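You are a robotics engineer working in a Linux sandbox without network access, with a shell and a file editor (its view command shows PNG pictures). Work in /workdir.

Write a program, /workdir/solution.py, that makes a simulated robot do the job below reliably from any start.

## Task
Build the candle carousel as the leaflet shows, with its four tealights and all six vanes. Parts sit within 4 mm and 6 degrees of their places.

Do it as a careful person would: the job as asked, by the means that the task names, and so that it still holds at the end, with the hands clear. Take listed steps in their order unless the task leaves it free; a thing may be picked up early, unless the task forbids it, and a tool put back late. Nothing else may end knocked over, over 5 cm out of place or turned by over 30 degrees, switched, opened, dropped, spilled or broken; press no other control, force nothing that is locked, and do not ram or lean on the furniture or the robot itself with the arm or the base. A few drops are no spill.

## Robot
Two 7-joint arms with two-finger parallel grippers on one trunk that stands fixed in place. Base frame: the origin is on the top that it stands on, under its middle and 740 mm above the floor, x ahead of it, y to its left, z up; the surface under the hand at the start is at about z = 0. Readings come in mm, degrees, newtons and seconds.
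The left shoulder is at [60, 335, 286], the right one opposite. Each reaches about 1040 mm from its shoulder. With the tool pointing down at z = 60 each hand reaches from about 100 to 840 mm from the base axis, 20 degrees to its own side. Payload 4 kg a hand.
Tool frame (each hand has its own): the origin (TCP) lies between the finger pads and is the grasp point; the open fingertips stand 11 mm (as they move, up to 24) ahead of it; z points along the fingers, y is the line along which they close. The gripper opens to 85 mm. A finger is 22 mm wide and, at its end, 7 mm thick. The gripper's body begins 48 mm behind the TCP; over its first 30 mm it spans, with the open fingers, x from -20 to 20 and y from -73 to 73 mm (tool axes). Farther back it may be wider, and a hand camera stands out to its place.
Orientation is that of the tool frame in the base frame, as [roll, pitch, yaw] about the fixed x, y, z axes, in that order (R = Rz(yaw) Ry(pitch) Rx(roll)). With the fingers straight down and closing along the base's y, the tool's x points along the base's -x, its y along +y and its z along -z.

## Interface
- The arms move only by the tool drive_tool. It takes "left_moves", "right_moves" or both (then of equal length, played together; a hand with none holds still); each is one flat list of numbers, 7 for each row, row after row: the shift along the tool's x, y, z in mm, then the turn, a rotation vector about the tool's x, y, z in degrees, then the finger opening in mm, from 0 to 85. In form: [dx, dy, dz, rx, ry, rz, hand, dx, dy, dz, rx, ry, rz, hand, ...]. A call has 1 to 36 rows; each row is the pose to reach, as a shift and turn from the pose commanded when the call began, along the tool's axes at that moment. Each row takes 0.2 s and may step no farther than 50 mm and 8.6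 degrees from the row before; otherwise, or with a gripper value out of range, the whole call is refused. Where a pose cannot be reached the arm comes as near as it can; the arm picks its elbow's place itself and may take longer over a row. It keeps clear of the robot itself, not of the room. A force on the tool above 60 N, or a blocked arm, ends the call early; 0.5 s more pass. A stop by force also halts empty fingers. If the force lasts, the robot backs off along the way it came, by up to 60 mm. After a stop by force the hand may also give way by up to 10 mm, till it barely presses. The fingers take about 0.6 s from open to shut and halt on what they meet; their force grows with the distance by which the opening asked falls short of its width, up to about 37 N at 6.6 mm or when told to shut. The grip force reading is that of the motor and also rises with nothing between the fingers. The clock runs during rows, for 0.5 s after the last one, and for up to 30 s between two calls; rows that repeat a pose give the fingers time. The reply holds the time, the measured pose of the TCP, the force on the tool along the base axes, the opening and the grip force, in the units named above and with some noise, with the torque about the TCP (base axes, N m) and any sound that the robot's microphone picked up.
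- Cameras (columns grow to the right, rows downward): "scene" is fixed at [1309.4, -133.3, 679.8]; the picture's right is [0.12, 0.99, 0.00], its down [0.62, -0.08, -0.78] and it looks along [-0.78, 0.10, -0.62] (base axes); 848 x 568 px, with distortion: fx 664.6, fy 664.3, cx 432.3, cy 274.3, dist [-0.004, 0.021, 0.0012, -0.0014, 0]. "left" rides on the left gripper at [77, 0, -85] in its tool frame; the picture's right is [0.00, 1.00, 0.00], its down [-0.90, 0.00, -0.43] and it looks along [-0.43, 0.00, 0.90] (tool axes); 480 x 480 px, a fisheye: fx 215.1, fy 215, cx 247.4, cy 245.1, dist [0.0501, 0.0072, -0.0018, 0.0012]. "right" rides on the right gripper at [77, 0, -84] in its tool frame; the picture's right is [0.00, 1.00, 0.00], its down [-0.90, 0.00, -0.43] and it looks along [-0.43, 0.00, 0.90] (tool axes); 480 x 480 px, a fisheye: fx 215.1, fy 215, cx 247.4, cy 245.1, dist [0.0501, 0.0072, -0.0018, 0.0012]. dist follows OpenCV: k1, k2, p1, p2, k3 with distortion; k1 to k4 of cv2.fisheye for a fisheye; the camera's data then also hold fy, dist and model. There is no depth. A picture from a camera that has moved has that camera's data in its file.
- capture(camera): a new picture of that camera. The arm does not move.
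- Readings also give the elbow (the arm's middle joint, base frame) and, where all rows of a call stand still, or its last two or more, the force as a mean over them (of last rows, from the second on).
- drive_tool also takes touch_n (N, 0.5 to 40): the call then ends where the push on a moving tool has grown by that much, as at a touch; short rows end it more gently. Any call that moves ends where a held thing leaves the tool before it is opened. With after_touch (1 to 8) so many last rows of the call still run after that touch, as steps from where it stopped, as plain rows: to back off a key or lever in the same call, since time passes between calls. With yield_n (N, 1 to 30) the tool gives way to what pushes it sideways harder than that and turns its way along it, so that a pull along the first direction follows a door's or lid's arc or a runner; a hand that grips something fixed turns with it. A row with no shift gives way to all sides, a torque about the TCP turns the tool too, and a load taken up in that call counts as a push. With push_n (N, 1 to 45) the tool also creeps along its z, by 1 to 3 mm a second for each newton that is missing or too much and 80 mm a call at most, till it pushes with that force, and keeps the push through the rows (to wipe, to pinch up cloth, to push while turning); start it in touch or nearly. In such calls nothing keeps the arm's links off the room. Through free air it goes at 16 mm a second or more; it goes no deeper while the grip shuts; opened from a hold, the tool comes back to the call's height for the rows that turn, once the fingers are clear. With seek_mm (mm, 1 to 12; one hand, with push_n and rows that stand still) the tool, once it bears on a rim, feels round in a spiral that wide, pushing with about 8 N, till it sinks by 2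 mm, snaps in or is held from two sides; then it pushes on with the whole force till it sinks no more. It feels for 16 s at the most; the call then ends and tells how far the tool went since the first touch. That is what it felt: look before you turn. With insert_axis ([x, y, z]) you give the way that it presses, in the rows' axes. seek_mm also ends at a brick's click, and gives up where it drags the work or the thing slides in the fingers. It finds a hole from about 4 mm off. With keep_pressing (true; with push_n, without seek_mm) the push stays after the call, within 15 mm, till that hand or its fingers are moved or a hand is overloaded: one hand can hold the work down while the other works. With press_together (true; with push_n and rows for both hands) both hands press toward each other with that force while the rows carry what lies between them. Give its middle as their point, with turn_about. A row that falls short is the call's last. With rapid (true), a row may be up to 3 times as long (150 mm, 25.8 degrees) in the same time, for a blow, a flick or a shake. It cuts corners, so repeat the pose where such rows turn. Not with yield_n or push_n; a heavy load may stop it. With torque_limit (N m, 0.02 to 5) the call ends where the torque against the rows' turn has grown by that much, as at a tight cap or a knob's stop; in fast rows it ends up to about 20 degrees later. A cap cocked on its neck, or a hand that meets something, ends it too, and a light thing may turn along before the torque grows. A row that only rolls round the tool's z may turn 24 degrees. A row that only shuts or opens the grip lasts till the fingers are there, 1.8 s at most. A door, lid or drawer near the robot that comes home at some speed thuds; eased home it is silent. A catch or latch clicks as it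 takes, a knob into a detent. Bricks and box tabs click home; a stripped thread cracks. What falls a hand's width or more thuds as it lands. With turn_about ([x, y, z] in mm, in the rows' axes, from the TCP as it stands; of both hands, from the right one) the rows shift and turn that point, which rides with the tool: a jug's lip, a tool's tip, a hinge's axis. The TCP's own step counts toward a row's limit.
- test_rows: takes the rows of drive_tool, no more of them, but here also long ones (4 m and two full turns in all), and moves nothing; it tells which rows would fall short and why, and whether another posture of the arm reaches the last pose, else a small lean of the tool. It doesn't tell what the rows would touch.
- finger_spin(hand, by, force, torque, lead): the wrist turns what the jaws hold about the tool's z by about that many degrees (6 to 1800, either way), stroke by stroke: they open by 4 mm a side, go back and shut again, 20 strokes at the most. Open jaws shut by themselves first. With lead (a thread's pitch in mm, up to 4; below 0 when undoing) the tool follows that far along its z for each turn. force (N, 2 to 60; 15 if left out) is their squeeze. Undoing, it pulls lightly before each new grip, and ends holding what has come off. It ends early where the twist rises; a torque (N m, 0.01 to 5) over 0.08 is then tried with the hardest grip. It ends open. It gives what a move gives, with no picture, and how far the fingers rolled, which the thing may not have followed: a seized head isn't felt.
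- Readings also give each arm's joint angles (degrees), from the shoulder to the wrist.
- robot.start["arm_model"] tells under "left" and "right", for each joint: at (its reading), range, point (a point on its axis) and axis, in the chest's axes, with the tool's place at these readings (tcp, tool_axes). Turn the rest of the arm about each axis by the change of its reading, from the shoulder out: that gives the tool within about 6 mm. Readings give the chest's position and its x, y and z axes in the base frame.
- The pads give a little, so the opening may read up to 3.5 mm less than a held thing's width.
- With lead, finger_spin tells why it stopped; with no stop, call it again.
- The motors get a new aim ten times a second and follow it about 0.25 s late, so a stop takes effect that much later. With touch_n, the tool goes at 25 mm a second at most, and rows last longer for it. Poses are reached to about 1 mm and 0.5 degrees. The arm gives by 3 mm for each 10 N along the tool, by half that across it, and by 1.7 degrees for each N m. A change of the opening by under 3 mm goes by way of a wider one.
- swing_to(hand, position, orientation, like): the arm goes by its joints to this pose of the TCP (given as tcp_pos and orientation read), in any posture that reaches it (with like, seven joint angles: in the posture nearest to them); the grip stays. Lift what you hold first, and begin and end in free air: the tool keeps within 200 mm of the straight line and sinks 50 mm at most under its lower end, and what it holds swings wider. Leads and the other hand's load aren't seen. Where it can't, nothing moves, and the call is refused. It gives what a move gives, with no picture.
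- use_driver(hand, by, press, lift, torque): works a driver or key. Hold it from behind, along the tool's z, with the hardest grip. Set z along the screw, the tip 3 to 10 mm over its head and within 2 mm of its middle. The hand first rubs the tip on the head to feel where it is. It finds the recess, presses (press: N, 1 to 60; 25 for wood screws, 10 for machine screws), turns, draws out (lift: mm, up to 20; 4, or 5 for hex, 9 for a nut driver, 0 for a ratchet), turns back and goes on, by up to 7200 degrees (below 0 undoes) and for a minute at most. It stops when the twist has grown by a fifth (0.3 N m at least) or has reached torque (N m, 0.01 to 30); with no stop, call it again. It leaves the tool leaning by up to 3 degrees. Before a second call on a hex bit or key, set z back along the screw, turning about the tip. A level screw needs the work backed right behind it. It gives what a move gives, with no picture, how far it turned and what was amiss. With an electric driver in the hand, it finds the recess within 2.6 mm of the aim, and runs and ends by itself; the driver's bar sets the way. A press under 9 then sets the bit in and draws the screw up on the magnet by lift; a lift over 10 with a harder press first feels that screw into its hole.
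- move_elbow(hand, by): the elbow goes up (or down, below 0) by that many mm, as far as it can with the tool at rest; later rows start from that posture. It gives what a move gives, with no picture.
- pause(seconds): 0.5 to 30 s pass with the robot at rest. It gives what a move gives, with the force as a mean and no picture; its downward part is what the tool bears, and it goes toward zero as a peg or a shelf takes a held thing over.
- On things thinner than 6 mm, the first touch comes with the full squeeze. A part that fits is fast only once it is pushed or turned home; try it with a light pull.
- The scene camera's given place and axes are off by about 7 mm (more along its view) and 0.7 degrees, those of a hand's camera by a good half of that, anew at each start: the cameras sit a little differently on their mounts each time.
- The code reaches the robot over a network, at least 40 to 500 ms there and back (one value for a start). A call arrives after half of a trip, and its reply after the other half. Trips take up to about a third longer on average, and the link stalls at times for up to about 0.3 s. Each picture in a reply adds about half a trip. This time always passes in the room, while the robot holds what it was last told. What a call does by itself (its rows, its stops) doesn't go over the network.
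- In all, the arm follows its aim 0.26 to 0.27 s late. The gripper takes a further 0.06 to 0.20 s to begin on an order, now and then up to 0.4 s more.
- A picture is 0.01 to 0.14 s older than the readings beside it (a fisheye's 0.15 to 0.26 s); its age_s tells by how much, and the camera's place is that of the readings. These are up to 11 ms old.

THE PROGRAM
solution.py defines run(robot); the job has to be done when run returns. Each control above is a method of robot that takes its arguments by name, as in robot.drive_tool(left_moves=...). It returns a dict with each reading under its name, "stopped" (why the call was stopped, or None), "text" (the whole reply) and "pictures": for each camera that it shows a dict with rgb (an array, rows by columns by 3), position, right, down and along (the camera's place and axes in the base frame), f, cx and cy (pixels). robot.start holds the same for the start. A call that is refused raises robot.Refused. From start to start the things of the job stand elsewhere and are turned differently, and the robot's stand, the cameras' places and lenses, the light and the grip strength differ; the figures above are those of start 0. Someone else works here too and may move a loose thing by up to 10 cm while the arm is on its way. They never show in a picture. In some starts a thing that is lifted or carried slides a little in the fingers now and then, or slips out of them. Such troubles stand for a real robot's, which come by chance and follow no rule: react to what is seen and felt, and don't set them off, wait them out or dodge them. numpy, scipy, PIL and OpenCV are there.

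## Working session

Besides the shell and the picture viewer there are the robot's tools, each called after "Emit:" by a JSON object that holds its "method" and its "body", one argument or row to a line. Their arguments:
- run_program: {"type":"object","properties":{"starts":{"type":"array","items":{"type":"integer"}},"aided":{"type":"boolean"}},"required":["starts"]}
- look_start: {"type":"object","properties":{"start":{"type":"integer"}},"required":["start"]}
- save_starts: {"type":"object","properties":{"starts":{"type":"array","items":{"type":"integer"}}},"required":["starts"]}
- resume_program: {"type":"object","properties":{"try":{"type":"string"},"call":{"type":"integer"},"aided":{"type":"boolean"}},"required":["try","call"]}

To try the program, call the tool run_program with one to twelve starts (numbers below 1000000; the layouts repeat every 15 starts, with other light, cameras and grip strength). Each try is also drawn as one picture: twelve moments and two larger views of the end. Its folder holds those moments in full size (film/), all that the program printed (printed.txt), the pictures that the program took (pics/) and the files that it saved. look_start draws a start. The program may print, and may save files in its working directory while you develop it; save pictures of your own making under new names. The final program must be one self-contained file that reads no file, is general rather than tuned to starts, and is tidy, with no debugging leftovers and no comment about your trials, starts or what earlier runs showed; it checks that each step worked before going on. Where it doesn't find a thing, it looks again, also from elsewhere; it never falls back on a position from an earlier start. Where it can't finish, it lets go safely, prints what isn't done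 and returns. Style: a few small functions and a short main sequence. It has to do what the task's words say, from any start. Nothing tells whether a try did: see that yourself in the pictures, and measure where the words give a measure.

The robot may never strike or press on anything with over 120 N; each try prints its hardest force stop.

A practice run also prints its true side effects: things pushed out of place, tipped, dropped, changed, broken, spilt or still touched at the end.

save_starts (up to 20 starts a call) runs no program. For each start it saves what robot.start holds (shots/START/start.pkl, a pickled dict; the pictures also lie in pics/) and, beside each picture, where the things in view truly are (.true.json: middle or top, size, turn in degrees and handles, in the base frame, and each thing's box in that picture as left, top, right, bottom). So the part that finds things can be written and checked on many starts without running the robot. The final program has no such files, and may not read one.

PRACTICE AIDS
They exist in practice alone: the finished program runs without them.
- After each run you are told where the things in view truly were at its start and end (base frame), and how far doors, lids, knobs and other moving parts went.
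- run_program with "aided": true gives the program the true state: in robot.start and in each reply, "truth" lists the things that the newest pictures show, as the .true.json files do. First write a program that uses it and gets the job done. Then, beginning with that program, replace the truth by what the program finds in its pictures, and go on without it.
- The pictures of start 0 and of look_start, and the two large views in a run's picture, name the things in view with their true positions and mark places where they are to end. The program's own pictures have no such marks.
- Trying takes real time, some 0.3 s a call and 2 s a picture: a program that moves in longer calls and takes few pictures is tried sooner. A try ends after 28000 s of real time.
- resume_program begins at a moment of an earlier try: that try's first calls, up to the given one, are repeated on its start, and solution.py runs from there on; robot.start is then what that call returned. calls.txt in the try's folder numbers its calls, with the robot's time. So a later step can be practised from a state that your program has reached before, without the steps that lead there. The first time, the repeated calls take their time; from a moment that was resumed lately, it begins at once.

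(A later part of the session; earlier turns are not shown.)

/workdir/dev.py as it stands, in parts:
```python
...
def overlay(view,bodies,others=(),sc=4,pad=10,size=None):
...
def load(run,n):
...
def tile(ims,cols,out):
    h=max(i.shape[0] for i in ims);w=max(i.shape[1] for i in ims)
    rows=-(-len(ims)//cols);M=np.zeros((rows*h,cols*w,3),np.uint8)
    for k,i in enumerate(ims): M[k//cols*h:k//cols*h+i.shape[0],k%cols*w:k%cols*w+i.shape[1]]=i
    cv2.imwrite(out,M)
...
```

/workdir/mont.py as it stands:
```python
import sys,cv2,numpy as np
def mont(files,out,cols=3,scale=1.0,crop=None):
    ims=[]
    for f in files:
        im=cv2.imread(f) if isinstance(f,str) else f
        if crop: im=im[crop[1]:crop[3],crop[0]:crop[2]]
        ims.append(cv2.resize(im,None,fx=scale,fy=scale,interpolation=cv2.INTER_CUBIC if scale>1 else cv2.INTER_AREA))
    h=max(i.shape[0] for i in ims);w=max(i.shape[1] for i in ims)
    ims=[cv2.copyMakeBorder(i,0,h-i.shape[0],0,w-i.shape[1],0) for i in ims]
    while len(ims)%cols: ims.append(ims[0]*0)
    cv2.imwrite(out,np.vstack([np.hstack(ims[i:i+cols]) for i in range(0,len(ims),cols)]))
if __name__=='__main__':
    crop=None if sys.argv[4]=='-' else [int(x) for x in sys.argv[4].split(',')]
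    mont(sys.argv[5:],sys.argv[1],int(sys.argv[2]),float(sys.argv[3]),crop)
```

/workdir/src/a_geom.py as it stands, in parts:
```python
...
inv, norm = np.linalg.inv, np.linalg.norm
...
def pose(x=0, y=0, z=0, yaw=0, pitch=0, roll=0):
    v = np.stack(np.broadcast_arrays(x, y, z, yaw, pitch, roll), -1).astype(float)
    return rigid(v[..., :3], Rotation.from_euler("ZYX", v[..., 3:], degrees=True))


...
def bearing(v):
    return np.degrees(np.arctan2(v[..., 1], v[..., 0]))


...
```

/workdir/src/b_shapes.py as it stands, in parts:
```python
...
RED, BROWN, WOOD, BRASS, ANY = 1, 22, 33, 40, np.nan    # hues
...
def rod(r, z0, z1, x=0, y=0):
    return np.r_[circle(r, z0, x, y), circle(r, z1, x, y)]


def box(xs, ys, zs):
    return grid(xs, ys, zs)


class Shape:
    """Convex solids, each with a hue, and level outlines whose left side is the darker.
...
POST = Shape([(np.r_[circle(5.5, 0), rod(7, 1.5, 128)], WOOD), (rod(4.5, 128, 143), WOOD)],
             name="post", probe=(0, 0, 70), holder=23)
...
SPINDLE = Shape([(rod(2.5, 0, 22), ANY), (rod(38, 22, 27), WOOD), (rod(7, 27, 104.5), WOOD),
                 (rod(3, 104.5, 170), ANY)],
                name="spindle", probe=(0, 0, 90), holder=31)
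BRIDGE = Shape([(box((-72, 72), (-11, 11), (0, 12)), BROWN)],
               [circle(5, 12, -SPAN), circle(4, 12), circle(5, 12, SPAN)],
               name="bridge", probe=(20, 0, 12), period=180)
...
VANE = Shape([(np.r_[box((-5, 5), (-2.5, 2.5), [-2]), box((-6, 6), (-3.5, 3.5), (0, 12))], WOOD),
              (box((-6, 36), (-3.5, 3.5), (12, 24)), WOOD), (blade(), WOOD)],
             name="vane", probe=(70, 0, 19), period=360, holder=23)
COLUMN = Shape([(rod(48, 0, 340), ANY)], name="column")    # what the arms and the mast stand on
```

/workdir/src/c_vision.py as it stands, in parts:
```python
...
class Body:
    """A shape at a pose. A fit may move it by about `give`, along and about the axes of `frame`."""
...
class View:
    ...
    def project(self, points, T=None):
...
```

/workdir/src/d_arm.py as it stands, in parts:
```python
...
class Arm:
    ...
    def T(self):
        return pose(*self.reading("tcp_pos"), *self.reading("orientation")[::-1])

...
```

Emit:
{"method": "run_program", "body": {
  "starts": [2,8,13,3,5,7,10,14],
  "aided": true
}}

```text
start 2: the simulator could not run this start; take another

start 8: the simulator could not run this start; take another

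start 13: the simulator could not run this start; take another

start 3: the program ran to its end; ended at 750 s after 448 calls; force stops 0; side effects: spin hub is still touched; picture: runs/016_start3/film.png
truly, at the start (base frame, mm): carousel base middle [473.0, 6.0, 21.0], turned 162.0 degrees; carousel vane middle [835.0, -205.0, 22.0], turned -40.0 degrees; carousel vane middle [806.0, -240.0, 22.0], turned -40.0 degrees; carousel vane middle [776.0, -275.0, 22.0], turned -40.0 degrees; carousel vane middle [746.0, -311.0, 22.0], turned -40.0 degrees; carousel vane middle [717.0, -346.0, 22.0], turned -40.0 degrees; carousel vane middle [687.0, -381.0, 22.0], turned -40.0 degrees; carousel tealight middle [743.0, -141.0, 17.0], turned 140.0 degrees; carousel tealight middle [698.0, -195.0, 17.0], turned 140.0 degrees; carousel tealight middle [653.0, -248.0, 17.0], turned 140.0 degrees; carousel tealight middle [608.0, -302.0, 17.0], turned 140.0 degrees; carousel post middle [137.0, 240.0, 81.0], turned 124.0 degrees; carousel post middle [199.0, 282.0, 81.0], turned 124.0 degrees; carousel spindle middle [191.0, 168.0, 96.0], turned 124.0 degrees; carousel bridge middle [356.0, 183.0, 27.0], turned -146.0 degrees; carousel hub middle [313.0, 274.0, 32.0], turned 124.0 degrees
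truly, at the end (base frame, mm): carousel base middle [473.0, 6.0, 21.0], turned 162.0 degrees; carousel vane middle [835.0, -205.0, 22.0], turned -40.0 degrees; carousel vane middle [806.0, -240.0, 22.0], turned -40.0 degrees; carousel vane middle [776.0, -275.0, 22.0], turned -40.0 degrees; carousel vane middle [746.0, -311.0, 22.0], turned -40.0 degrees; carousel vane middle [717.0, -346.0, 22.0], turned -40.0 degrees; carousel vane middle [687.0, -381.0, 22.0], turned -40.0 degrees; carousel tealight middle [445.0, 77.0, 28.0], turned -71.0 degrees; carousel tealight middle [501.0, -65.0, 28.0], turned -118.0 degrees; carousel tealight middle [538.0, 46.0, 28.0], turned -130.0 degrees; carousel tealight middle [409.0, -33.0, 28.0], turned 137.0 degrees; carousel post middle [418.0, 24.0, 92.0], turned -73.0 degrees; carousel post middle [528.0, -12.0, 92.0], turned -32.0 degrees; carousel spindle middle [473.0, 6.0, 107.0], turned -36.0 degrees; carousel bridge middle [474.0, 6.0, 154.0], turned -19.0 degrees; carousel hub middle [302.0, 295.0, 32.0], turned 146.0 degrees
[c246] the spindle slipped out of the fingers; [c271] ASSISTED spindle; [c364] the left hand was held up on its way; [c376] the left hand finds no way; [c388] the left hand finds no way; [c400] the left hand finds no way; [c412] the left hand finds no way; [c424] the left hand finds no way; [c436] the left hand finds no way; [c448] the left hand finds no way; [c448] Not finished: a hub could not be fitted | sim 724 real 1724

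start 5: the simulator could not run this start; take another

start 7: the program ran to its end; ended at 563 s after 363 calls; force stops 0; side effects: none; picture: runs/016_start7/film.png
truly, at the start (base frame, mm): carousel base middle [492.0, -21.0, 21.0], turned 136.0 degrees; carousel vane middle [808.0, -141.0, 22.0], turned -37.0 degrees; carousel vane middle [781.0, -177.0, 22.0], turned -37.0 degrees; carousel vane middle [753.0, -214.0, 22.0], turned -37.0 degrees; carousel vane middle [725.0, -251.0, 22.0], turned -37.0 degrees; carousel vane middle [698.0, -288.0, 22.0], turned -37.0 degrees; carousel vane middle [670.0, -325.0, 22.0], turned -37.0 degrees; carousel tealight middle [713.0, -82.0, 17.0], turned 143.0 degrees; carousel tealight middle [671.0, -138.0, 17.0], turned 143.0 degrees; carousel tealight middle [629.0, -194.0, 17.0], turned 143.0 degrees; carousel tealight middle [587.0, -250.0, 17.0], turned 143.0 degrees; carousel post middle [178.0, 221.0, 81.0], turned 124.0 degrees; carousel post middle [240.0, 263.0, 81.0], turned 124.0 degrees; carousel spindle middle [233.0, 149.0, 96.0], turned 124.0 degrees; carousel bridge middle [398.0, 163.0, 27.0], turned -146.0 degrees; carousel hub middle [354.0, 255.0, 32.0], turned 124.0 degrees
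truly, at the end (base frame, mm): carousel base middle [492.0, -21.0, 21.0], turned 136.0 degrees; carousel vane middle [808.0, -141.0, 22.0], turned -37.0 degrees; carousel vane middle [781.0, -177.0, 22.0], turned -37.0 degrees; carousel vane middle [753.0, -214.0, 22.0], turned -37.0 degrees; carousel vane middle [725.0, -251.0, 22.0], turned -37.0 degrees; carousel vane middle [698.0, -288.0, 22.0], turned -37.0 degrees; carousel vane middle [670.0, -325.0, 22.0], turned -37.0 degrees; carousel tealight middle [416.0, -29.0, 28.0], turned -97.0 degrees; carousel tealight middle [487.0, -96.0, 28.0], turned 54.0 degrees; carousel tealight middle [497.0, 55.0, 28.0], turned -36.0 degrees; carousel tealight middle [568.0, -13.0, 28.0], turned 9.0 degrees; carousel post middle [281.0, 226.0, 16.0], turned -106.0 degrees; carousel post middle [534.0, -61.0, 92.0], turned -53.0 degrees; carousel spindle middle [233.0, 149.0, 96.0], turned 125.0 degrees; carousel bridge middle [398.0, 163.0, 27.0], turned -146.0 degrees; carousel hub middle [354.0, 255.0, 32.0], turned 125.0 degrees
solution.py:1364: UserWarning: Gimbal lock detected. Setting third angle to zero since it is not possible to uniquely determine all angles.
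  handle(bench, step, parts[-1])
[c226] the post slipped out of the fingers; [c267] the right hand finds no way; [c283] the right hand finds no way; [c299] the right hand finds no way; [c315] the right hand finds no way; [c331] the right hand finds no way; [c347] the right hand finds no way; [c363] the right hand finds no way; [c363] Not finished: a post could not be fitted | sim 508 real 1216

start 10: the simulator could not run this start; take another

start 14: the simulator could not run this start; take another
```

```bash
cd /workdir; ls -d runs/016*; for d in runs/016*; do echo $d $(ls $d | wc -l) $(tail -1 $d/log.txt 2>/dev/null | cut -c1-80); done; head -24 /tmp/top.log; free -m; df -h /workdir | tail -1
```

```text
runs/016_start10
runs/016_start13
runs/016_start14
runs/016_start2
runs/016_start3
runs/016_start5
runs/016_start7
runs/016_start8
runs/016_start10 59 c426 t901/1834 r n8 d[24.1 62. 8.8] p[ 591.8 -348.1 209.4] o[-129.7 20.
runs/016_start13 65 c500 t1071/2431 r n8 d[24.1 62. 8.8] p[ 676. -242.1 209. ] o[-121.4 19.9
runs/016_start14 62 c494 t1282/2506 l n9 d[ 33.7 66.1 -29.8] p[395.1 95.5 248.1] o[-161.3 19.8
runs/016_start2 65 c517 t957/2053 r n8 d[24.1 62. 8.8] p[ 700.5 -270. 208.8] o[-124. 20.2
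runs/016_start3 57 Not finished: a hub could not be fitted
runs/016_start5 58 c457 t1078/2464 l n8 d[24.1 62. 8.8] p[329.1 88.8 208.7] o[-167.8 19.7
runs/016_start7 40 Not finished: a post could not be fitted
runs/016_start8 61 c469 t952/2102 r n8 d[24.1 62. 8.8] p[ 701.2 -267.1 209.3] o[-123.8 19.9
07:13:19
%CPU   RSS CMD
 0.3     0 [kdamond.0]
 0.2 13432 /process_api --firecracker-init --addr 0.0.0.0:2024 --max-ws-buffer-size 32768 --block-lo
07:18:19
%CPU   RSS CMD
07:23:19
%CPU   RSS CMD
07:28:19
%CPU   RSS CMD
07:33:19
%CPU   RSS CMD
               total        used        free      shared  buff/cache   available
Mem:            3984         294        3773          13          81        3690
Swap:              0           0           0
/dev/vda        252G  2.7G   79G   4% /
```

```bash
cd /workdir && cat > lg.sh <<'E'
# sh lg.sh run pattern [lines after] [lines before] : condensed log from the first match
f=runs/$1/log.txt; n=$(grep -n "$2" $f | head -1 | cut -d: -f1); tail -n +$((n-${4:-0})) $f | sed -E 's/ +/ /g; s/array//g; s/\[ /[/g' | grep -v "${SKIP:-^ c[0-9]\|way refused\|TEST}" | head -${3:-20} | cut -c1-${W:-230}
E
sh lg.sh 016_start3 DROP 24; echo; sh lg.sh 016_start7 DROP 14
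```

```text
## DROP spindle at (302.6 103.5 51.3 | -43.5 -0.2 0.2)
the spindle slipped out of the fingers
## locate [n30] | spindle (281.6 116.3 9.1 | -129.1 30.1 -0.6) s0.81 TRUE d[1.5 -0.7 1.3] y95 t30 UNKNOWN spindle[257. 82. 84.] y95 t30
 ELBOW {'hand': 'left', 'by': 400} [149.2, 370.6, 700.1]
## locate [n31] UNKNOWN spindle[337. 85. 73.] y56 t43
## locate [n32] UNKNOWN spindle[337. 85. 73.] y56 t43
## seek cpu 216
ASSISTED spindle
## locate [n33] | spindle (291.8 124.7 8.5 | -46.0 42.6 -3.2) s0.66 TRUE d[2. -1.6 2.1] y56 t43 UNKNOWN spindle[337. 85. 73.] y56 t43
## plan spindle left True cost 36 ((0, 0, 150), ([-4., -1., 157., 15., -30., 0.]), ([369., 56., 127., -31., 12., 8.]))
 ELBOW {'hand': 'left', 'by': 400} [158.0, 285.7, 693.7]
## pre-grasp [n34] | spindle (291.3 125.3 8.7 | -45.9 42.8 -3.2) s0.72 TRUE d[2.2 -2.2 2.1] y56 t43 was (291.8 124.7 8.5 | -46.0 42.6 -3.2)
## sight [n35] | spindle (471.0 6.3 52.9 | -138.2 -0.3 -0.2) s0.73 TRUE d[1.4 -0.4 2.1] y-36 t0 | base (472.0 6.9 0.0 | 161.6 -0.0 -0.0) s0.82 TRUE d[1. -0.9 -0. ] y162 t0 was (473.1 6.3 51.6 | -138.3 0.0 -0.0)
## short -2.0, off [-0.3 -0.1 -1.9]
## released [n36] | spindle (471.2 6.9 20.2 | -138.5 -0.7 -0.0) s0.69 TRUE d[1. -1.5 1.8] y-36 t0 was (471.6 6.8 20.1 | -138.5 -0.2 0.0)
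## CHECKPOINT call 313: tealight tealight tealight tealight post post spindle
## plan bridge left True cost 9 ((0, 0, 6), ([0., 0., 25., 180., 0., 0.]), ([354., 183., 46., -146., -0., 0.]))
## pre-grasp [n37] | bridge (347.5 180.7 20.9 | 30.7 0.0 0.0) s0.95 TRUE d[1.5 -0.7 0.1] y-149 t0 was (354.4 183.3 21.1 | 33.8 0.2 -0.0)
## sight [n38] | bridge (458.1 -30.2 202.4 | 161.6 -0.3 0.4) s0.92 TRUE d[0.8 -0.8 0.6] y-18 t0 | base (471.9 6.8 0.0 | 161.6 -0.0 -0.0) s0.85 TRUE d[1.1 -0.8 -0. ] y162 t0 | post (527.1 -11.2 19.5 | -153.3 0.0 -0.6) s0.80 TRUE d[
## short -3.0, off [0.2 -0.4 -3. ]
## sight [n39] | bridge (474.3 6.2 172.9 | -177.0 0.0 0.4) s0.89 TRUE d[0.7 -1.3 0.1] y3 t1 | base (471.9 7.0 0.0 | 161.7 -0.0 -0.0) s0.88 TRUE d[1.1 -1. -0. ] y162 t0 | post (527.1 -11.0 19.5 | -153.2 0.1 -1.0) s0.73 TRUE d[0.4 0
## short -0.5, off [0.9 0. -0.5]
## pressed short -0.9
## released [n40] | bridge (473.9 5.8 148.4 | 160.7 -0.1 0.5) s0.79 TRUE d[0.1 0.1 -0.4] y-19 t0 was (475.1 5.1 147.1 | 160.0 0.4 0.1)

## DROP post at (306.8 126.7 199.2 | -71.0 0.3 -0.3)
the post slipped out of the fingers
## locate [n26] | post (351.6 206.1 13.6 | -115.4 86.9 80.4) s0.73 TRUE d[-1.8 0.4 1.8] y-106 t90 UNKNOWN post[281. 226. 16.] y-106 t90
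 ELBOW {'hand': 'left', 'by': 400} [-34.4, 380.2, 691.3]
## locate [n27] | post (351.5 206.0 13.6 | 71.7 84.0 -92.4) s0.82 TRUE d[-1.7 0.4 2.8] y-106 t90 UNKNOWN post[281. 226. 16.] y-106 t90
## seek cpu 61
## plan post left True cost 1040 ((0, 0, 114), ([-23., -0., 120., -0., -75., 0.]), ([235., 237., 36., 162., 15., -6.]))
## plan post right True cost 92 ((0, 0, 114), ([-24., -6., 121., 15., -75., 0.]), ([236., 243., 37., 166., 15., 9.]))
## plan post left False cost 91 ((0, 0, 65), ([-21., -0., 65., -0., -90., 0.]), ([288., 222., 34., 164., 0., -6.]))
## plan post right False cost 78 ((0, 0, 114), ([-22., -6., 114., 15., -90., 0.]), ([243., 241., 35., 164., 0., 9.]))
the right hand finds no way
## plan post left True cost 1040 ((0, 0, 114), ([-23., -0., 120., -0., -75., 0.]), ([235., 237., 36., 162., 15., -6.]))
## plan post right True cost 91 ((0, 0, 114), ([-24., -6., 121., 15., -75., 0.]), ([236., 243., 37., 166., 15., 9.]))
## plan post left False cost 89 ((0, 0, 65), ([-21., 0., 65., 180., 90., 0.]), ([288., 222., 34., -16., -0., 6.]))
```

```bash
cd /workdir && sed -n 26,60p /tmp/top.log | cut -c1-24 | paste - - - - -; dmesg 2>/dev/null | grep -i -E 'killed process|out of memory' | tail -7 | cut -c1-170; pkill -f 'sleep 300'; pkill -f 'while true' ; for s in 2 8 13 5 10 14; do echo "== $s"; grep -E 'SWING' runs/016_start$s/log.txt | cut -c1-130; grep -v '^  \|^## \(plan\|pre\|sight\|short\|pressed\|released\|CHECK\|scan\|base\|calib\)' runs/016_start$s/log.txt | sed -E 's/ +/ /g; s/\[ /[/g; s/\| ([a-z]+) \([^)]*\)/|/g' | cut -c1-170; done
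```

```text
== 2
  SWING 3.2 [126.0, -1.7, 74.0, 93.7, 30.8, 93.4, 128.0] [357.3, -196.9, 420.4] None
  SWING 11.2 [-37.3, 9.9, -84.5, 90.7, 27.7, 91.1, 132.7] [373.7, -217.4, 399.3] None
## DROP tealight at (624.9 -67.5 60.1 | 68.8 -0.1 -0.1)
the tealight slipped out of the fingers
## locate [n11] | s0.89 TRUE d[0.6 -0.2 -5.3] y-155 t0 UNKNOWN tealight[637. -75. 8.] y-155 t0
## locate [n12] | s0.80 TRUE d[-0.3 0.2 -0.3] y-155 t0 UNKNOWN tealight[637. -75. 8.] y-155 t0
## seek cpu 30
the fingers met something beside the tealight
## locate [n17] | s0.94 TRUE d[-1.2 0.1 3.2] y140 t0 | s0.51 TRUE d[27.9 -6.9 7.3] y138 t0 UNKNOWN tealight[715. -175. 17.] y140 t0
## locate [n18] | s0.80 TRUE d[-0.6 -0. -0.4] y140 t0 UNKNOWN tealight[715. -175. 17.] y140 t0
## seek cpu 33
## DROP tealight at (582.7 -73.4 60.1 | 60.9 0.0 -0.0)
the tealight slipped out of the fingers
## locate [n26] | s0.94 TRUE d[-0.6 0.6 0.7] y-171 t0 UNKNOWN tealight[597. -116. 8.] y-171 t0
## locate [n27] | s0.87 TRUE d[-0. 0.4 0.8] y-171 t0 UNKNOWN tealight[597. -116. 8.] y-171 t0
## seek cpu 24
## DROP vane at (754.9 -157.2 56.8 | -43.0 5.6 0.1)
the vane slipped out of the fingers
## locate [n49] | s0.78 TRUE d[28.1 -47.4 5.7] y-42 t4 | s0.75 TRUE d[39. -35.1 4.3] y-42 t4 | s0.70 TRUE d[39.9 -35.3 0.4] y-42 t4 UNKNOWN vane[866. -164. 11.] y-75 t115
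## locate [n50] | s0.69 TRUE d[39.4 -36. 10.1] y-42 t4 UNKNOWN vane[866. -164. 11.] y-75 t115
## seek cpu 195
the fingers met something beside the vane
== 8
  SWING 3.5 [123.6, -1.1, 73.4, 94.6, 29.8, 93.2, 129.4] [354.8, -204.5, 414.1] None
  SWING 11.6 [-41.9, 9.3, -87.0, 91.6, 26.4, 90.7, 134.5] [369.1, -225.8, 396.4] None
## DROP post at (312.9 129.2 199.0 | -62.4 0.5 0.1)
the post slipped out of the fingers
## locate [n26] | s0.87 TRUE d[1.4 -0.3 0.5] y68 t0 UNKNOWN post[298. 131. 81.] y68 t0
## locate [n27] | s0.79 TRUE d[1.5 -0.3 4.1] y68 t0 UNKNOWN post[298. 131. 81.] y68 t0
## seek cpu 58
## DROP bridge at (490.7 -29.1 210.0 | 129.1 -0.0 -0.0)
the bridge slipped out of the fingers
## locate [n35] | s0.94 TRUE d[0.8 -0.4 3.3] y-130 t9 UNKNOWN bridge[406. -106. 18.] y-130 t9
## locate [n36] | s0.95 TRUE d[0.4 -0.9 2.1] y-130 t9 UNKNOWN bridge[406. -106. 18.] y-130 t9
## seek cpu 80
## DROP vane at (598.7 -40.0 237.5 | -15.8 0.6 -0.0)
the vane slipped out of the fingers
## locate [n45] | s0.77 TRUE d[36.7 -46.8 -5.5] y-49 t4 | s0.67 TRUE d[6. 91.9 1.6] y-6 t87 | s0.51 TRUE d[94.1 -145. 11.3] y-6 t87 UNKNOWN vane[653. -53. 19.] y-6 t87
## locate [n46] | s0.63 TRUE d[37. -38.5 4.5] y-49 t4 UNKNOWN vane[653. -53. 19.] y-6 t87
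## seek cpu 194
the fingers met something beside the vane
== 13
  SWING 4.0 [129.6, -0.9, 70.3, 93.8, 35.3, 97.3, 121.9] [343.3, -186.6, 437.1] None
  SWING 12.3 [121.8, -8.2, 68.6, 94.0, 31.3, 93.9, 127.2] [362.6, -208.8, 416.0] None
## DROP spindle at (273.2 151.6 39.8 | -70.1 -0.3 -0.2)
the spindle slipped out of the fingers
## locate [n29] | s0.88 TRUE d[2.3 1.2 1.7] y90 t30 UNKNOWN spindle[294. 175. 84.] y90 t30
## locate [n30] | s0.87 TRUE d[2.3 1. 1.6] y90 t30 UNKNOWN spindle[294. 175. 84.] y90 t30
## seek cpu 120
## DROP hub at (403.7 159.6 71.4 | 151.4 0.2 0.6)
the hub slipped out of the fingers
## locate [n39] | s0.98 TRUE d[1.4 0.9 -1. ] y-99 t10 UNKNOWN hub[405. 164. 28.] y-99 t10
## locate [n40] | s0.96 TRUE d[1.2 0.7 -0.4] y-99 t10 UNKNOWN hub[405. 164. 28.] y-99 t10
## seek cpu 47
## DROP vane at (613.4 -61.1 182.6 | -30.4 0.8 0.3)
the vane slipped out of the fingers
## locate [n48] | s0.69 TRUE d[24. -69.4 10.7] y-29 t4 | s0.67 TRUE d[52.2 -26. 2.7] y-29 t4 | s0.66 TRUE d[50.1 -25. 6.9] y-29 t4 UNKNOWN vane[671. -86. 11.] y-20 t32
## locate [n49] | s0.67 TRUE d[28.8 -57.5 11.8] y-29 t4 UNKNOWN vane[671. -86. 11.] y-20 t32
## seek cpu 219
the fingers met something beside the vane
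== 5
the tealight is not where it was
## locate [n17] | s0.94 TRUE d[-0.9 0.8 3.4] y136 t0 | s0.56 TRUE d[28. -5.7 2.2] y142 t0 UNKNOWN tealight[643. -253. 17.] y136 t0
## locate [n18] | s0.84 TRUE d[-0.3 -0. 0.8] y136 t0 UNKNOWN tealight[643. -253. 17.] y136 t0
## seek cpu 28
## DROP spindle at (185.5 151.6 40.2 | 47.9 0.1 -0.1)
the spindle slipped out of the fingers
## locate [n32] | s0.92 TRUE d[0.4 1.1 2.3] y168 t30 UNKNOWN spindle[216. 139. 84.] y168 t30
## locate [n33] | s0.90 TRUE d[0.4 1.2 1.7] y168 t30 UNKNOWN spindle[216. 139. 84.] y168 t30
## seek cpu 102
## DROP bridge at (414.6 105.1 163.1 | -6.8 -0.0 0.0)
the bridge slipped out of the fingers
## locate [n38] | s0.87 TRUE d[-0.7 1.2 -0.2] y178 t0 UNKNOWN bridge[416. 110. 6.] y178 t0
## locate [n39] | s0.93 TRUE d[-0.4 1.2 0.2] y178 t0 UNKNOWN bridge[416. 110. 6.] y178 t0
## seek cpu 75
the fingers met something beside the bridge
## locate [n41] | s0.88 TRUE d[-0.6 1.3 0.6] y178 t0 UNKNOWN bridge[416. 110. 6.] y178 t0
## locate [n42] | s0.93 TRUE d[-0.7 1.3 -0.1] y178 t0 UNKNOWN bridge[416. 110. 6.] y178 t0
## seek cpu 121
the fingers met something beside the bridge
## locate [n44] | s0.88 TRUE d[-0.8 1.1 -0.1] y178 t0 UNKNOWN bridge[416. 110. 6.] y178 t0
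## locate [n45] | s0.93 TRUE d[-0.5 1.3 1.1] y178 t0 UNKNOWN bridge[416. 110. 6.] y178 t0
## seek cpu 127
the fingers met something beside the bridge
== 10
## DROP tealight at (621.0 -177.7 54.0 | 7.0 -0.2 4.4)
the tealight slipped out of the fingers
## locate [n17] | s0.88 TRUE d[-0.9 1. 3.6] y135 t0 UNKNOWN tealight[636. -200. 17.] y135 t0
## locate [n18] | s0.76 TRUE d[-0.1 0.4 -1.4] y135 t0 UNKNOWN tealight[636. -200. 17.] y135 t0
## seek cpu 27
## DROP vane at (680.8 -87.2 63.8 | -85.7 13.5 -0.1)
the vane slipped out of the fingers
## locate [n42] | s0.61 TRUE d[42.3 -29.9 7.9] y-45 t4 | s0.60 TRUE d[37.9 -34.5 8.4] y-45 t4 | s0.60 TRUE d[42.9 -29.2 9.9] y-45 t4 UNKNOWN vane[693. -135. 12.] y-68 t28
## locate [n43] UNKNOWN vane[693. -135. 12.] y-68 t28
## locate [n44] | s0.64 TRUE d[44.9 -30.7 10.6] y-45 t4 UNKNOWN vane[693. -135. 12.] y-68 t28
## seek cpu 217
the fingers met something beside the vane
== 14
## DROP post at (283.1 145.8 128.9 | 53.7 0.3 0.1)
the post slipped out of the fingers
## locate [n23] | s0.93 TRUE d[1.9 -1.4 0.9] y-153 t0 UNKNOWN vane[848. -223. 22.] y-52 t4 vane[812. -252. 22.] y-52 t4 vane[776. -280. 22.] y-52 t4 vane[740. -308. 22.] 
## locate [n24] | s0.92 TRUE d[1.4 -1.1 4.1] y-153 t0 UNKNOWN vane[848. -223. 22.] y-52 t4 vane[812. -252. 22.] y-52 t4 vane[776. -280. 22.] y-52 t4 vane[740. -308. 22.] 
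## seek cpu 56
## DROP post at (277.4 245.5 73.6 | -74.2 0.2 0.1)
the post slipped out of the fingers
## locate [n29] | s0.89 TRUE d[1.2 -0.7 1.9] y-13 t77 UNKNOWN vane[848. -223. 22.] y-52 t4 vane[812. -252. 22.] y-52 t4 vane[776. -280. 22.] y-52 t4 vane[740. -308. 22.] 
## locate [n30] | s0.83 TRUE d[1.4 -1. 2.3] y-13 t77 UNKNOWN vane[848. -223. 22.] y-52 t4 vane[812. -252. 22.] y-52 t4 vane[776. -280. 22.] y-52 t4 vane[740. -308. 22.] y
## seek cpu 55
## locate [n32] | s0.81 TRUE d[-110. 150.4 64.6] y-70 t0 | s0.77 TRUE d[-0.2 -2.1 0.6] y-70 t0 | s0.75 TRUE d[-43.7 201.7 63.2] y-70 t0 UNKNOWN vane[848. -223. 22.] y-52 
## locate [n33] UNKNOWN vane[848. -223. 22.] y-52 t4 vane[812. -252. 22.] y-52 t4 vane[776. -280. 22.] y-52 t4 vane[740. -308. 22.] y-52 t4 vane[704. -337. 22.] y-52 t4 v
## locate [n34] | s0.77 TRUE d[-0.7 -1.2 1.1] y-70 t0 UNKNOWN vane[848. -223. 22.] y-52 t4 vane[812. -252. 22.] y-52 t4 vane[776. -280. 22.] y-52 t4 vane[740. -308. 22.] 
## seek cpu 75
## DROP bridge at (492.0 117.5 210.3 | -37.1 -0.0 0.0)
the bridge slipped out of the fingers
## locate [n42] | s0.91 TRUE d[0.7 -0.5 0.4] y156 t78 UNKNOWN vane[848. -223. 22.] y-52 t4 vane[812. -252. 22.] y-52 t4 vane[776. -280. 22.] y-52 t4 vane[740. -308. 22.] 
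## locate [n43] | s0.93 TRUE d[0.7 -0.5 1.7] y156 t78 UNKNOWN vane[848. -223. 22.] y-52 t4 vane[812. -252. 22.] y-52 t4 vane[776. -280. 22.] y-52 t4 vane[740. -308. 22.] 
## seek cpu 66
the fingers met something beside the bridge
## locate [n45] | s0.93 TRUE d[0.6 -0.3 2.1] y156 t78 UNKNOWN vane[848. -223. 22.] y-52 t4 vane[812. -252. 22.] y-52 t4 vane[776. -280. 22.] y-52 t4 vane[740. -308. 22.] 
## locate [n46] | s0.90 TRUE d[0.2 -0.3 1.5] y156 t78 UNKNOWN vane[848. -223. 22.] y-52 t4 vane[812. -252. 22.] y-52 t4 vane[776. -280. 22.] y-52 t4 vane[740. -308. 22.] 
## seek cpu 75
the fingers met something beside the bridge
## locate [n48] | s0.90 TRUE d[1.3 -0.9 0.9] y155 t78 UNKNOWN vane[848. -223. 22.] y-52 t4 vane[812. -252. 22.] y-52 t4 vane[776. -280. 22.] y-52 t4 vane[740. -308. 22.] 
## locate [n49] | s0.88 TRUE d[2.1 -1. 3.4] y155 t78 UNKNOWN vane[848. -223. 22.] y-52 t4 vane[812. -252. 22.] y-52 t4 vane[776. -280. 22.] y-52 t4 vane[740. -308. 22.] y
## seek cpu 80
the fingers met something beside the bridge
```

```bash
cd /workdir && cat > cases.py <<'E'
from dev import *
def unknown(d,name):
    return [t for t in d['truth'] if t['name'].endswith(name) and all(norm(b.middle-t['centre'])>9 for b in d['others'])]
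def crop(v,c,r=55,size=300):
    u=v.project(np.array(c,float)).round().astype(int)
    im=cv2.getRectSubPix(v.rgb[...,::-1].astype(np.uint8),(2*r,2*r),tuple(map(float,u)))
    return cv2.resize(im,(size,size),interpolation=cv2.INTER_CUBIC)
COLS=[Body(COLUMN,pose(*xy)) for xy in ((0,0),(60,335),(60,-335))]
E
python3 - <<'E'
from cases import *
ims=[]
for run,n,name in (('016_start2',49,'vane'),('016_start8',45,'vane'),('016_start13',48,'vane'),('016_start10',42,'vane')):
    d=load(run,n);t=unknown(d,name)[0]
    ims+=[crop(v,t['centre'],62) for v in d['views'][::2]]
for run,n,name in (('016_start5',39,'bridge'),('016_start14',43,'bridge'),('016_start3',31,'spindle'),('016_start7',27,'post')):
    d=load(run,n);t=unknown(d,name)[0]
    ims+=[crop(v,t['centre'],130) for v in d['views'][1:2]]
tile(ims,4,'v/a.png')
E
sh lg.sh 016_start3 'held up' 6 3 >/dev/null; SKIP='way refused' W=330 sh lg.sh 016_start3 'held up' 7 4; grep -E '^  c[0-9]+ t[0-9/]+ r ' runs/016_start13/log.txt | head -4 | sed -E 's/ d\[[^]]*\]//; s/ F\[[^]]*\]//' | cut -c1-120
```

```text
 c361 t718/1543 l n1 d[-0. 0. 0.] p[311.2 274.8 33.3] o[153.7 -5. 0. ] F[-0.4 0.2 0.2] w59.9 j14,30,1,136,1,17,12 e647 
 c362 t720/1547 l n6 d[-2.7 -0.1 -29.9] p[311.1 274.1 64.2] o[153.7 -5. 0. ] F[-0.3 0.7 0.4] w59.9 j14,24,1,135,1,24,11 e668 
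## DROP hub at (303.4 296.1 39.6 | 99.1 -0.2 -0.8)
 c364 t724/1553 l n11 d[-15.2 -17.1 1.4] p[304.5 295.3 63.8] o[-171.3 -4. -0.1] F[-0.3 -0.1 0.9] w15.5 j12,23,7,138,-10,22,-4 e670 dropped 
the left hand was held up on its way
 TEST m would meet the other arm; short by 26.0 mm and 0.0 degrees; no clear posture reaches the last pose from here; it does with the tool turned by [7.0, -13.0, 1.0] degrees about the base axes)
 TEST m would meet the other arm; short by 26.0 mm and 6.0 degrees; no clear posture reaches the last pose from here; it does with the tool turned by [7.0, -13.0, 1.0] degrees about the base axes)
  c1 t2/2 r n4 p[ 391.8 -241.5  359.6] o[-0.1 -0.1  0.1] w85.2 j130,-36,73,94,34,96,122 e631   
  c5 t17/19 r n17 p[ 499.8 -290.3  330.3] o[-70.1   0.3  -0. ] w85.2 j49,30,75,81,-29,89,133 e643   
  c37 t109/232 r n14 p[549.5  -2.8 134.8] o[-20.1  19.8   0.3] w85.2 j33,57,19,49,-28,90,143 e507   
  c40 t114/238 r n17 p[539.2  33.3 163.3] o[-110.     0.3   -0.1] w85.2 j56,50,44,64,-34,76,53 e546   
```

View /workdir/v/a.png

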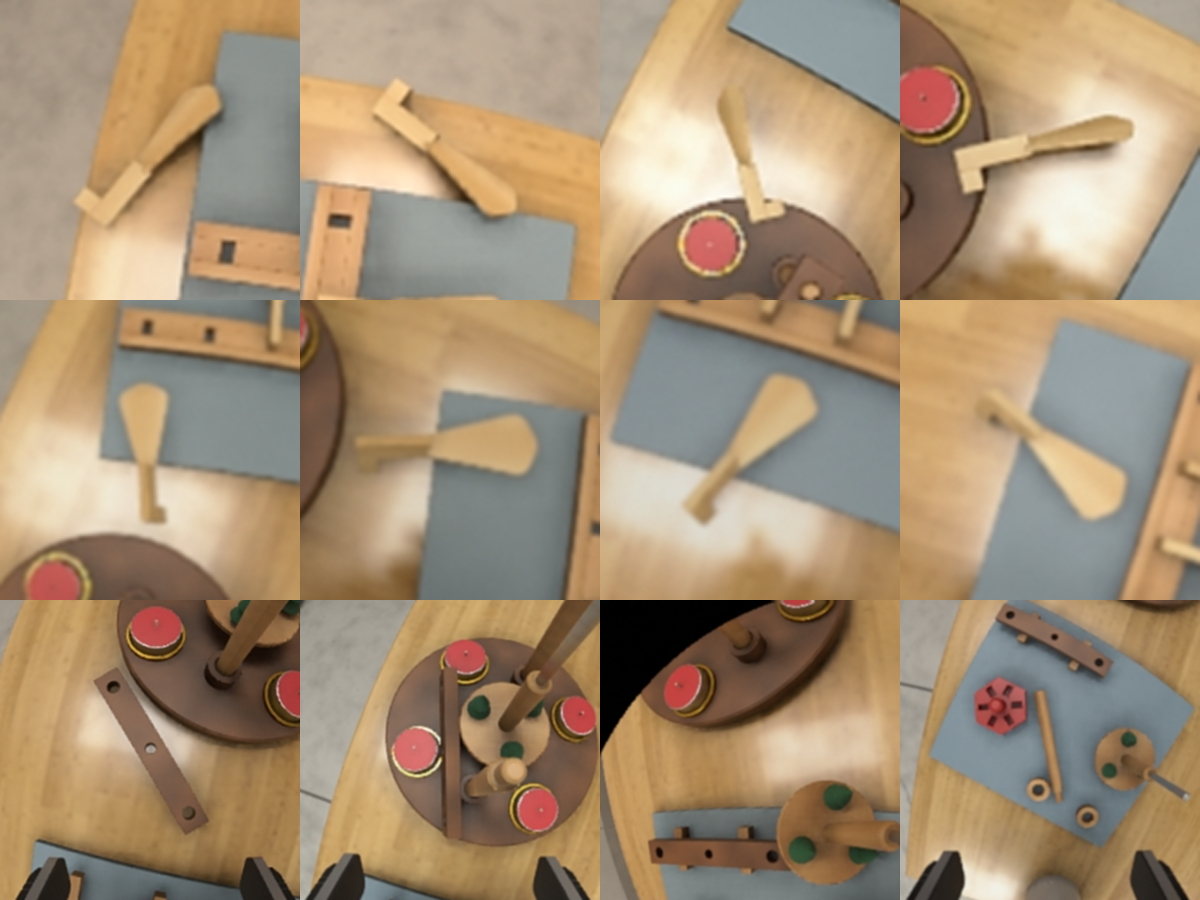

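```bash
cd /workdir && SKIP='way refused' W=200 sh lg.sh 016_start5 'met something beside' 9 8 | sed -E 's/ j-?[0-9,-]+ e[0-9]+//'; grep -m1 'calibrate' runs/016_start5/log.txt | cut -c1-120; grep -E 'released.*post' runs/016_start5/log.txt | cut -c1-70
python3 - <<'E'
from cases import *
FIX={POST:Shape([(rod(14,0,14),ANY)]),SPINDLE:Shape([(rod(12,-2,20),ANY)]),
 BRIDGE:Shape([(box((x-5,x+5),(-19,19),(-12,6)),ANY) for x in (-36,36)]),
 VANE:Shape([(box((-13,13),(-28,28),(-3,11)),ANY)])}
ims=[]
d0=load('016_start7',9);d1=load('016_start7',27)
P=[b for b in d0['others'] if b.shape in (POST,SPINDLE,BRIDGE)]
for b in P:
    if b.shape is SPINDLE: continue
    ims.append(overlay(d1['views'][1],[Body(FIX[b.shape],b.T)],size=330,pad=12))
d0=load('016_start13',9);d1=load('016_start13',49)
V=sorted(d0['bodies'],key=lambda b:-b.T[1,3])[:2]
ims+=[overlay(v,[Body(FIX[VANE],pose(*b.T[:3,3],bearing(b.T[:3,0]))) for b in V],size=330,pad=12) for v in d1['views'][::2]]
d0=load('016_start13',9);d1=load('016_start13',40)
ims+=[overlay(d1['views'][1],[Body(FIX[SPINDLE],b.T) for b in d0['others'] if b.shape is SPINDLE],size=330,pad=12)]
tile(ims,3,'v/a.png')
E
```

```text
 c365 t799/1581 l n14 d[34.1 0.8 130. ] p[389.3 108.8 95.1] o[-2.4 -14.4 -0.2] F[0. 0.2 -0.1] w42.5 touch_n=5 
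 c367 t803/1584 r n16 d[63.9 -11.7 49.8] p[467.3 -235.2 281.4] o[178.4 -10.5 -0.2] F[-0.1 0.2 0.4] w85.1 
 c368 t807/1587 r n16 d[-21.8 -48. 48.5] p[438.2 -183.9 236.3] o[80.5 -19.9 -0.5] F[0.7 -0.5 0.8] w85.1 
## pre-grasp [n40] | bridge (416.4 108.5 -0.2 | -2.1 0.3 -0.3) s0.94 TRUE d[-0.4 1.4 0.2] y178 t0 was (416.3 108.7 -0.2 | -2.2 0.3 -0.3)
 c370 t809/1591 l n4 d[-0. -0.3 12. ] p[392.1 108.8 84.3] o[-2.4 -14.4 -0.2] F[-0.5 0. 1. ] w42.5 touch_n=4 
 c371 t810/1592 l n1 d[-2.5 0.8 1.7] p[396. 109.3 83. ] o[-2.5 -14.4 -0.2] F[0.4 0.8 0.4] w42.5 touch_n=4 
 c372 t814/1596 l n15 d[2.5 -0.8 56.3] p[407.2 107.6 32.6] o[-2.5 -14.4 -0.3] F[0. -0.6 0.1] w42.5 touch_n=4 row 15: TOUCH 
 c373 t816/1599 l n7 d[0.3 -0.1 -63.6] p[391.5 109.2 93.2] o[-2.5 -14.4 -0.3] F[-0.1 0.4 0.1] w42.5 
the fingers met something beside the bridge
## calibrate (0.0 -3.7 4.7 | -0.1 0.0 -0.1) [n2] | base (468.0 -16.3 0.0 | 123.2 0.0 -0.0) s0.94 TRUE d[ 0.1  1.3 -0. ] 
## released [n27] | post (499.8 -65.0 19.1 | 123.3 0.0 0.1) s0.86 TRUE
## released [n30] | post (436.6 32.0 19.0 | -146.9 0.2 0.3) s0.84 TRUE
```

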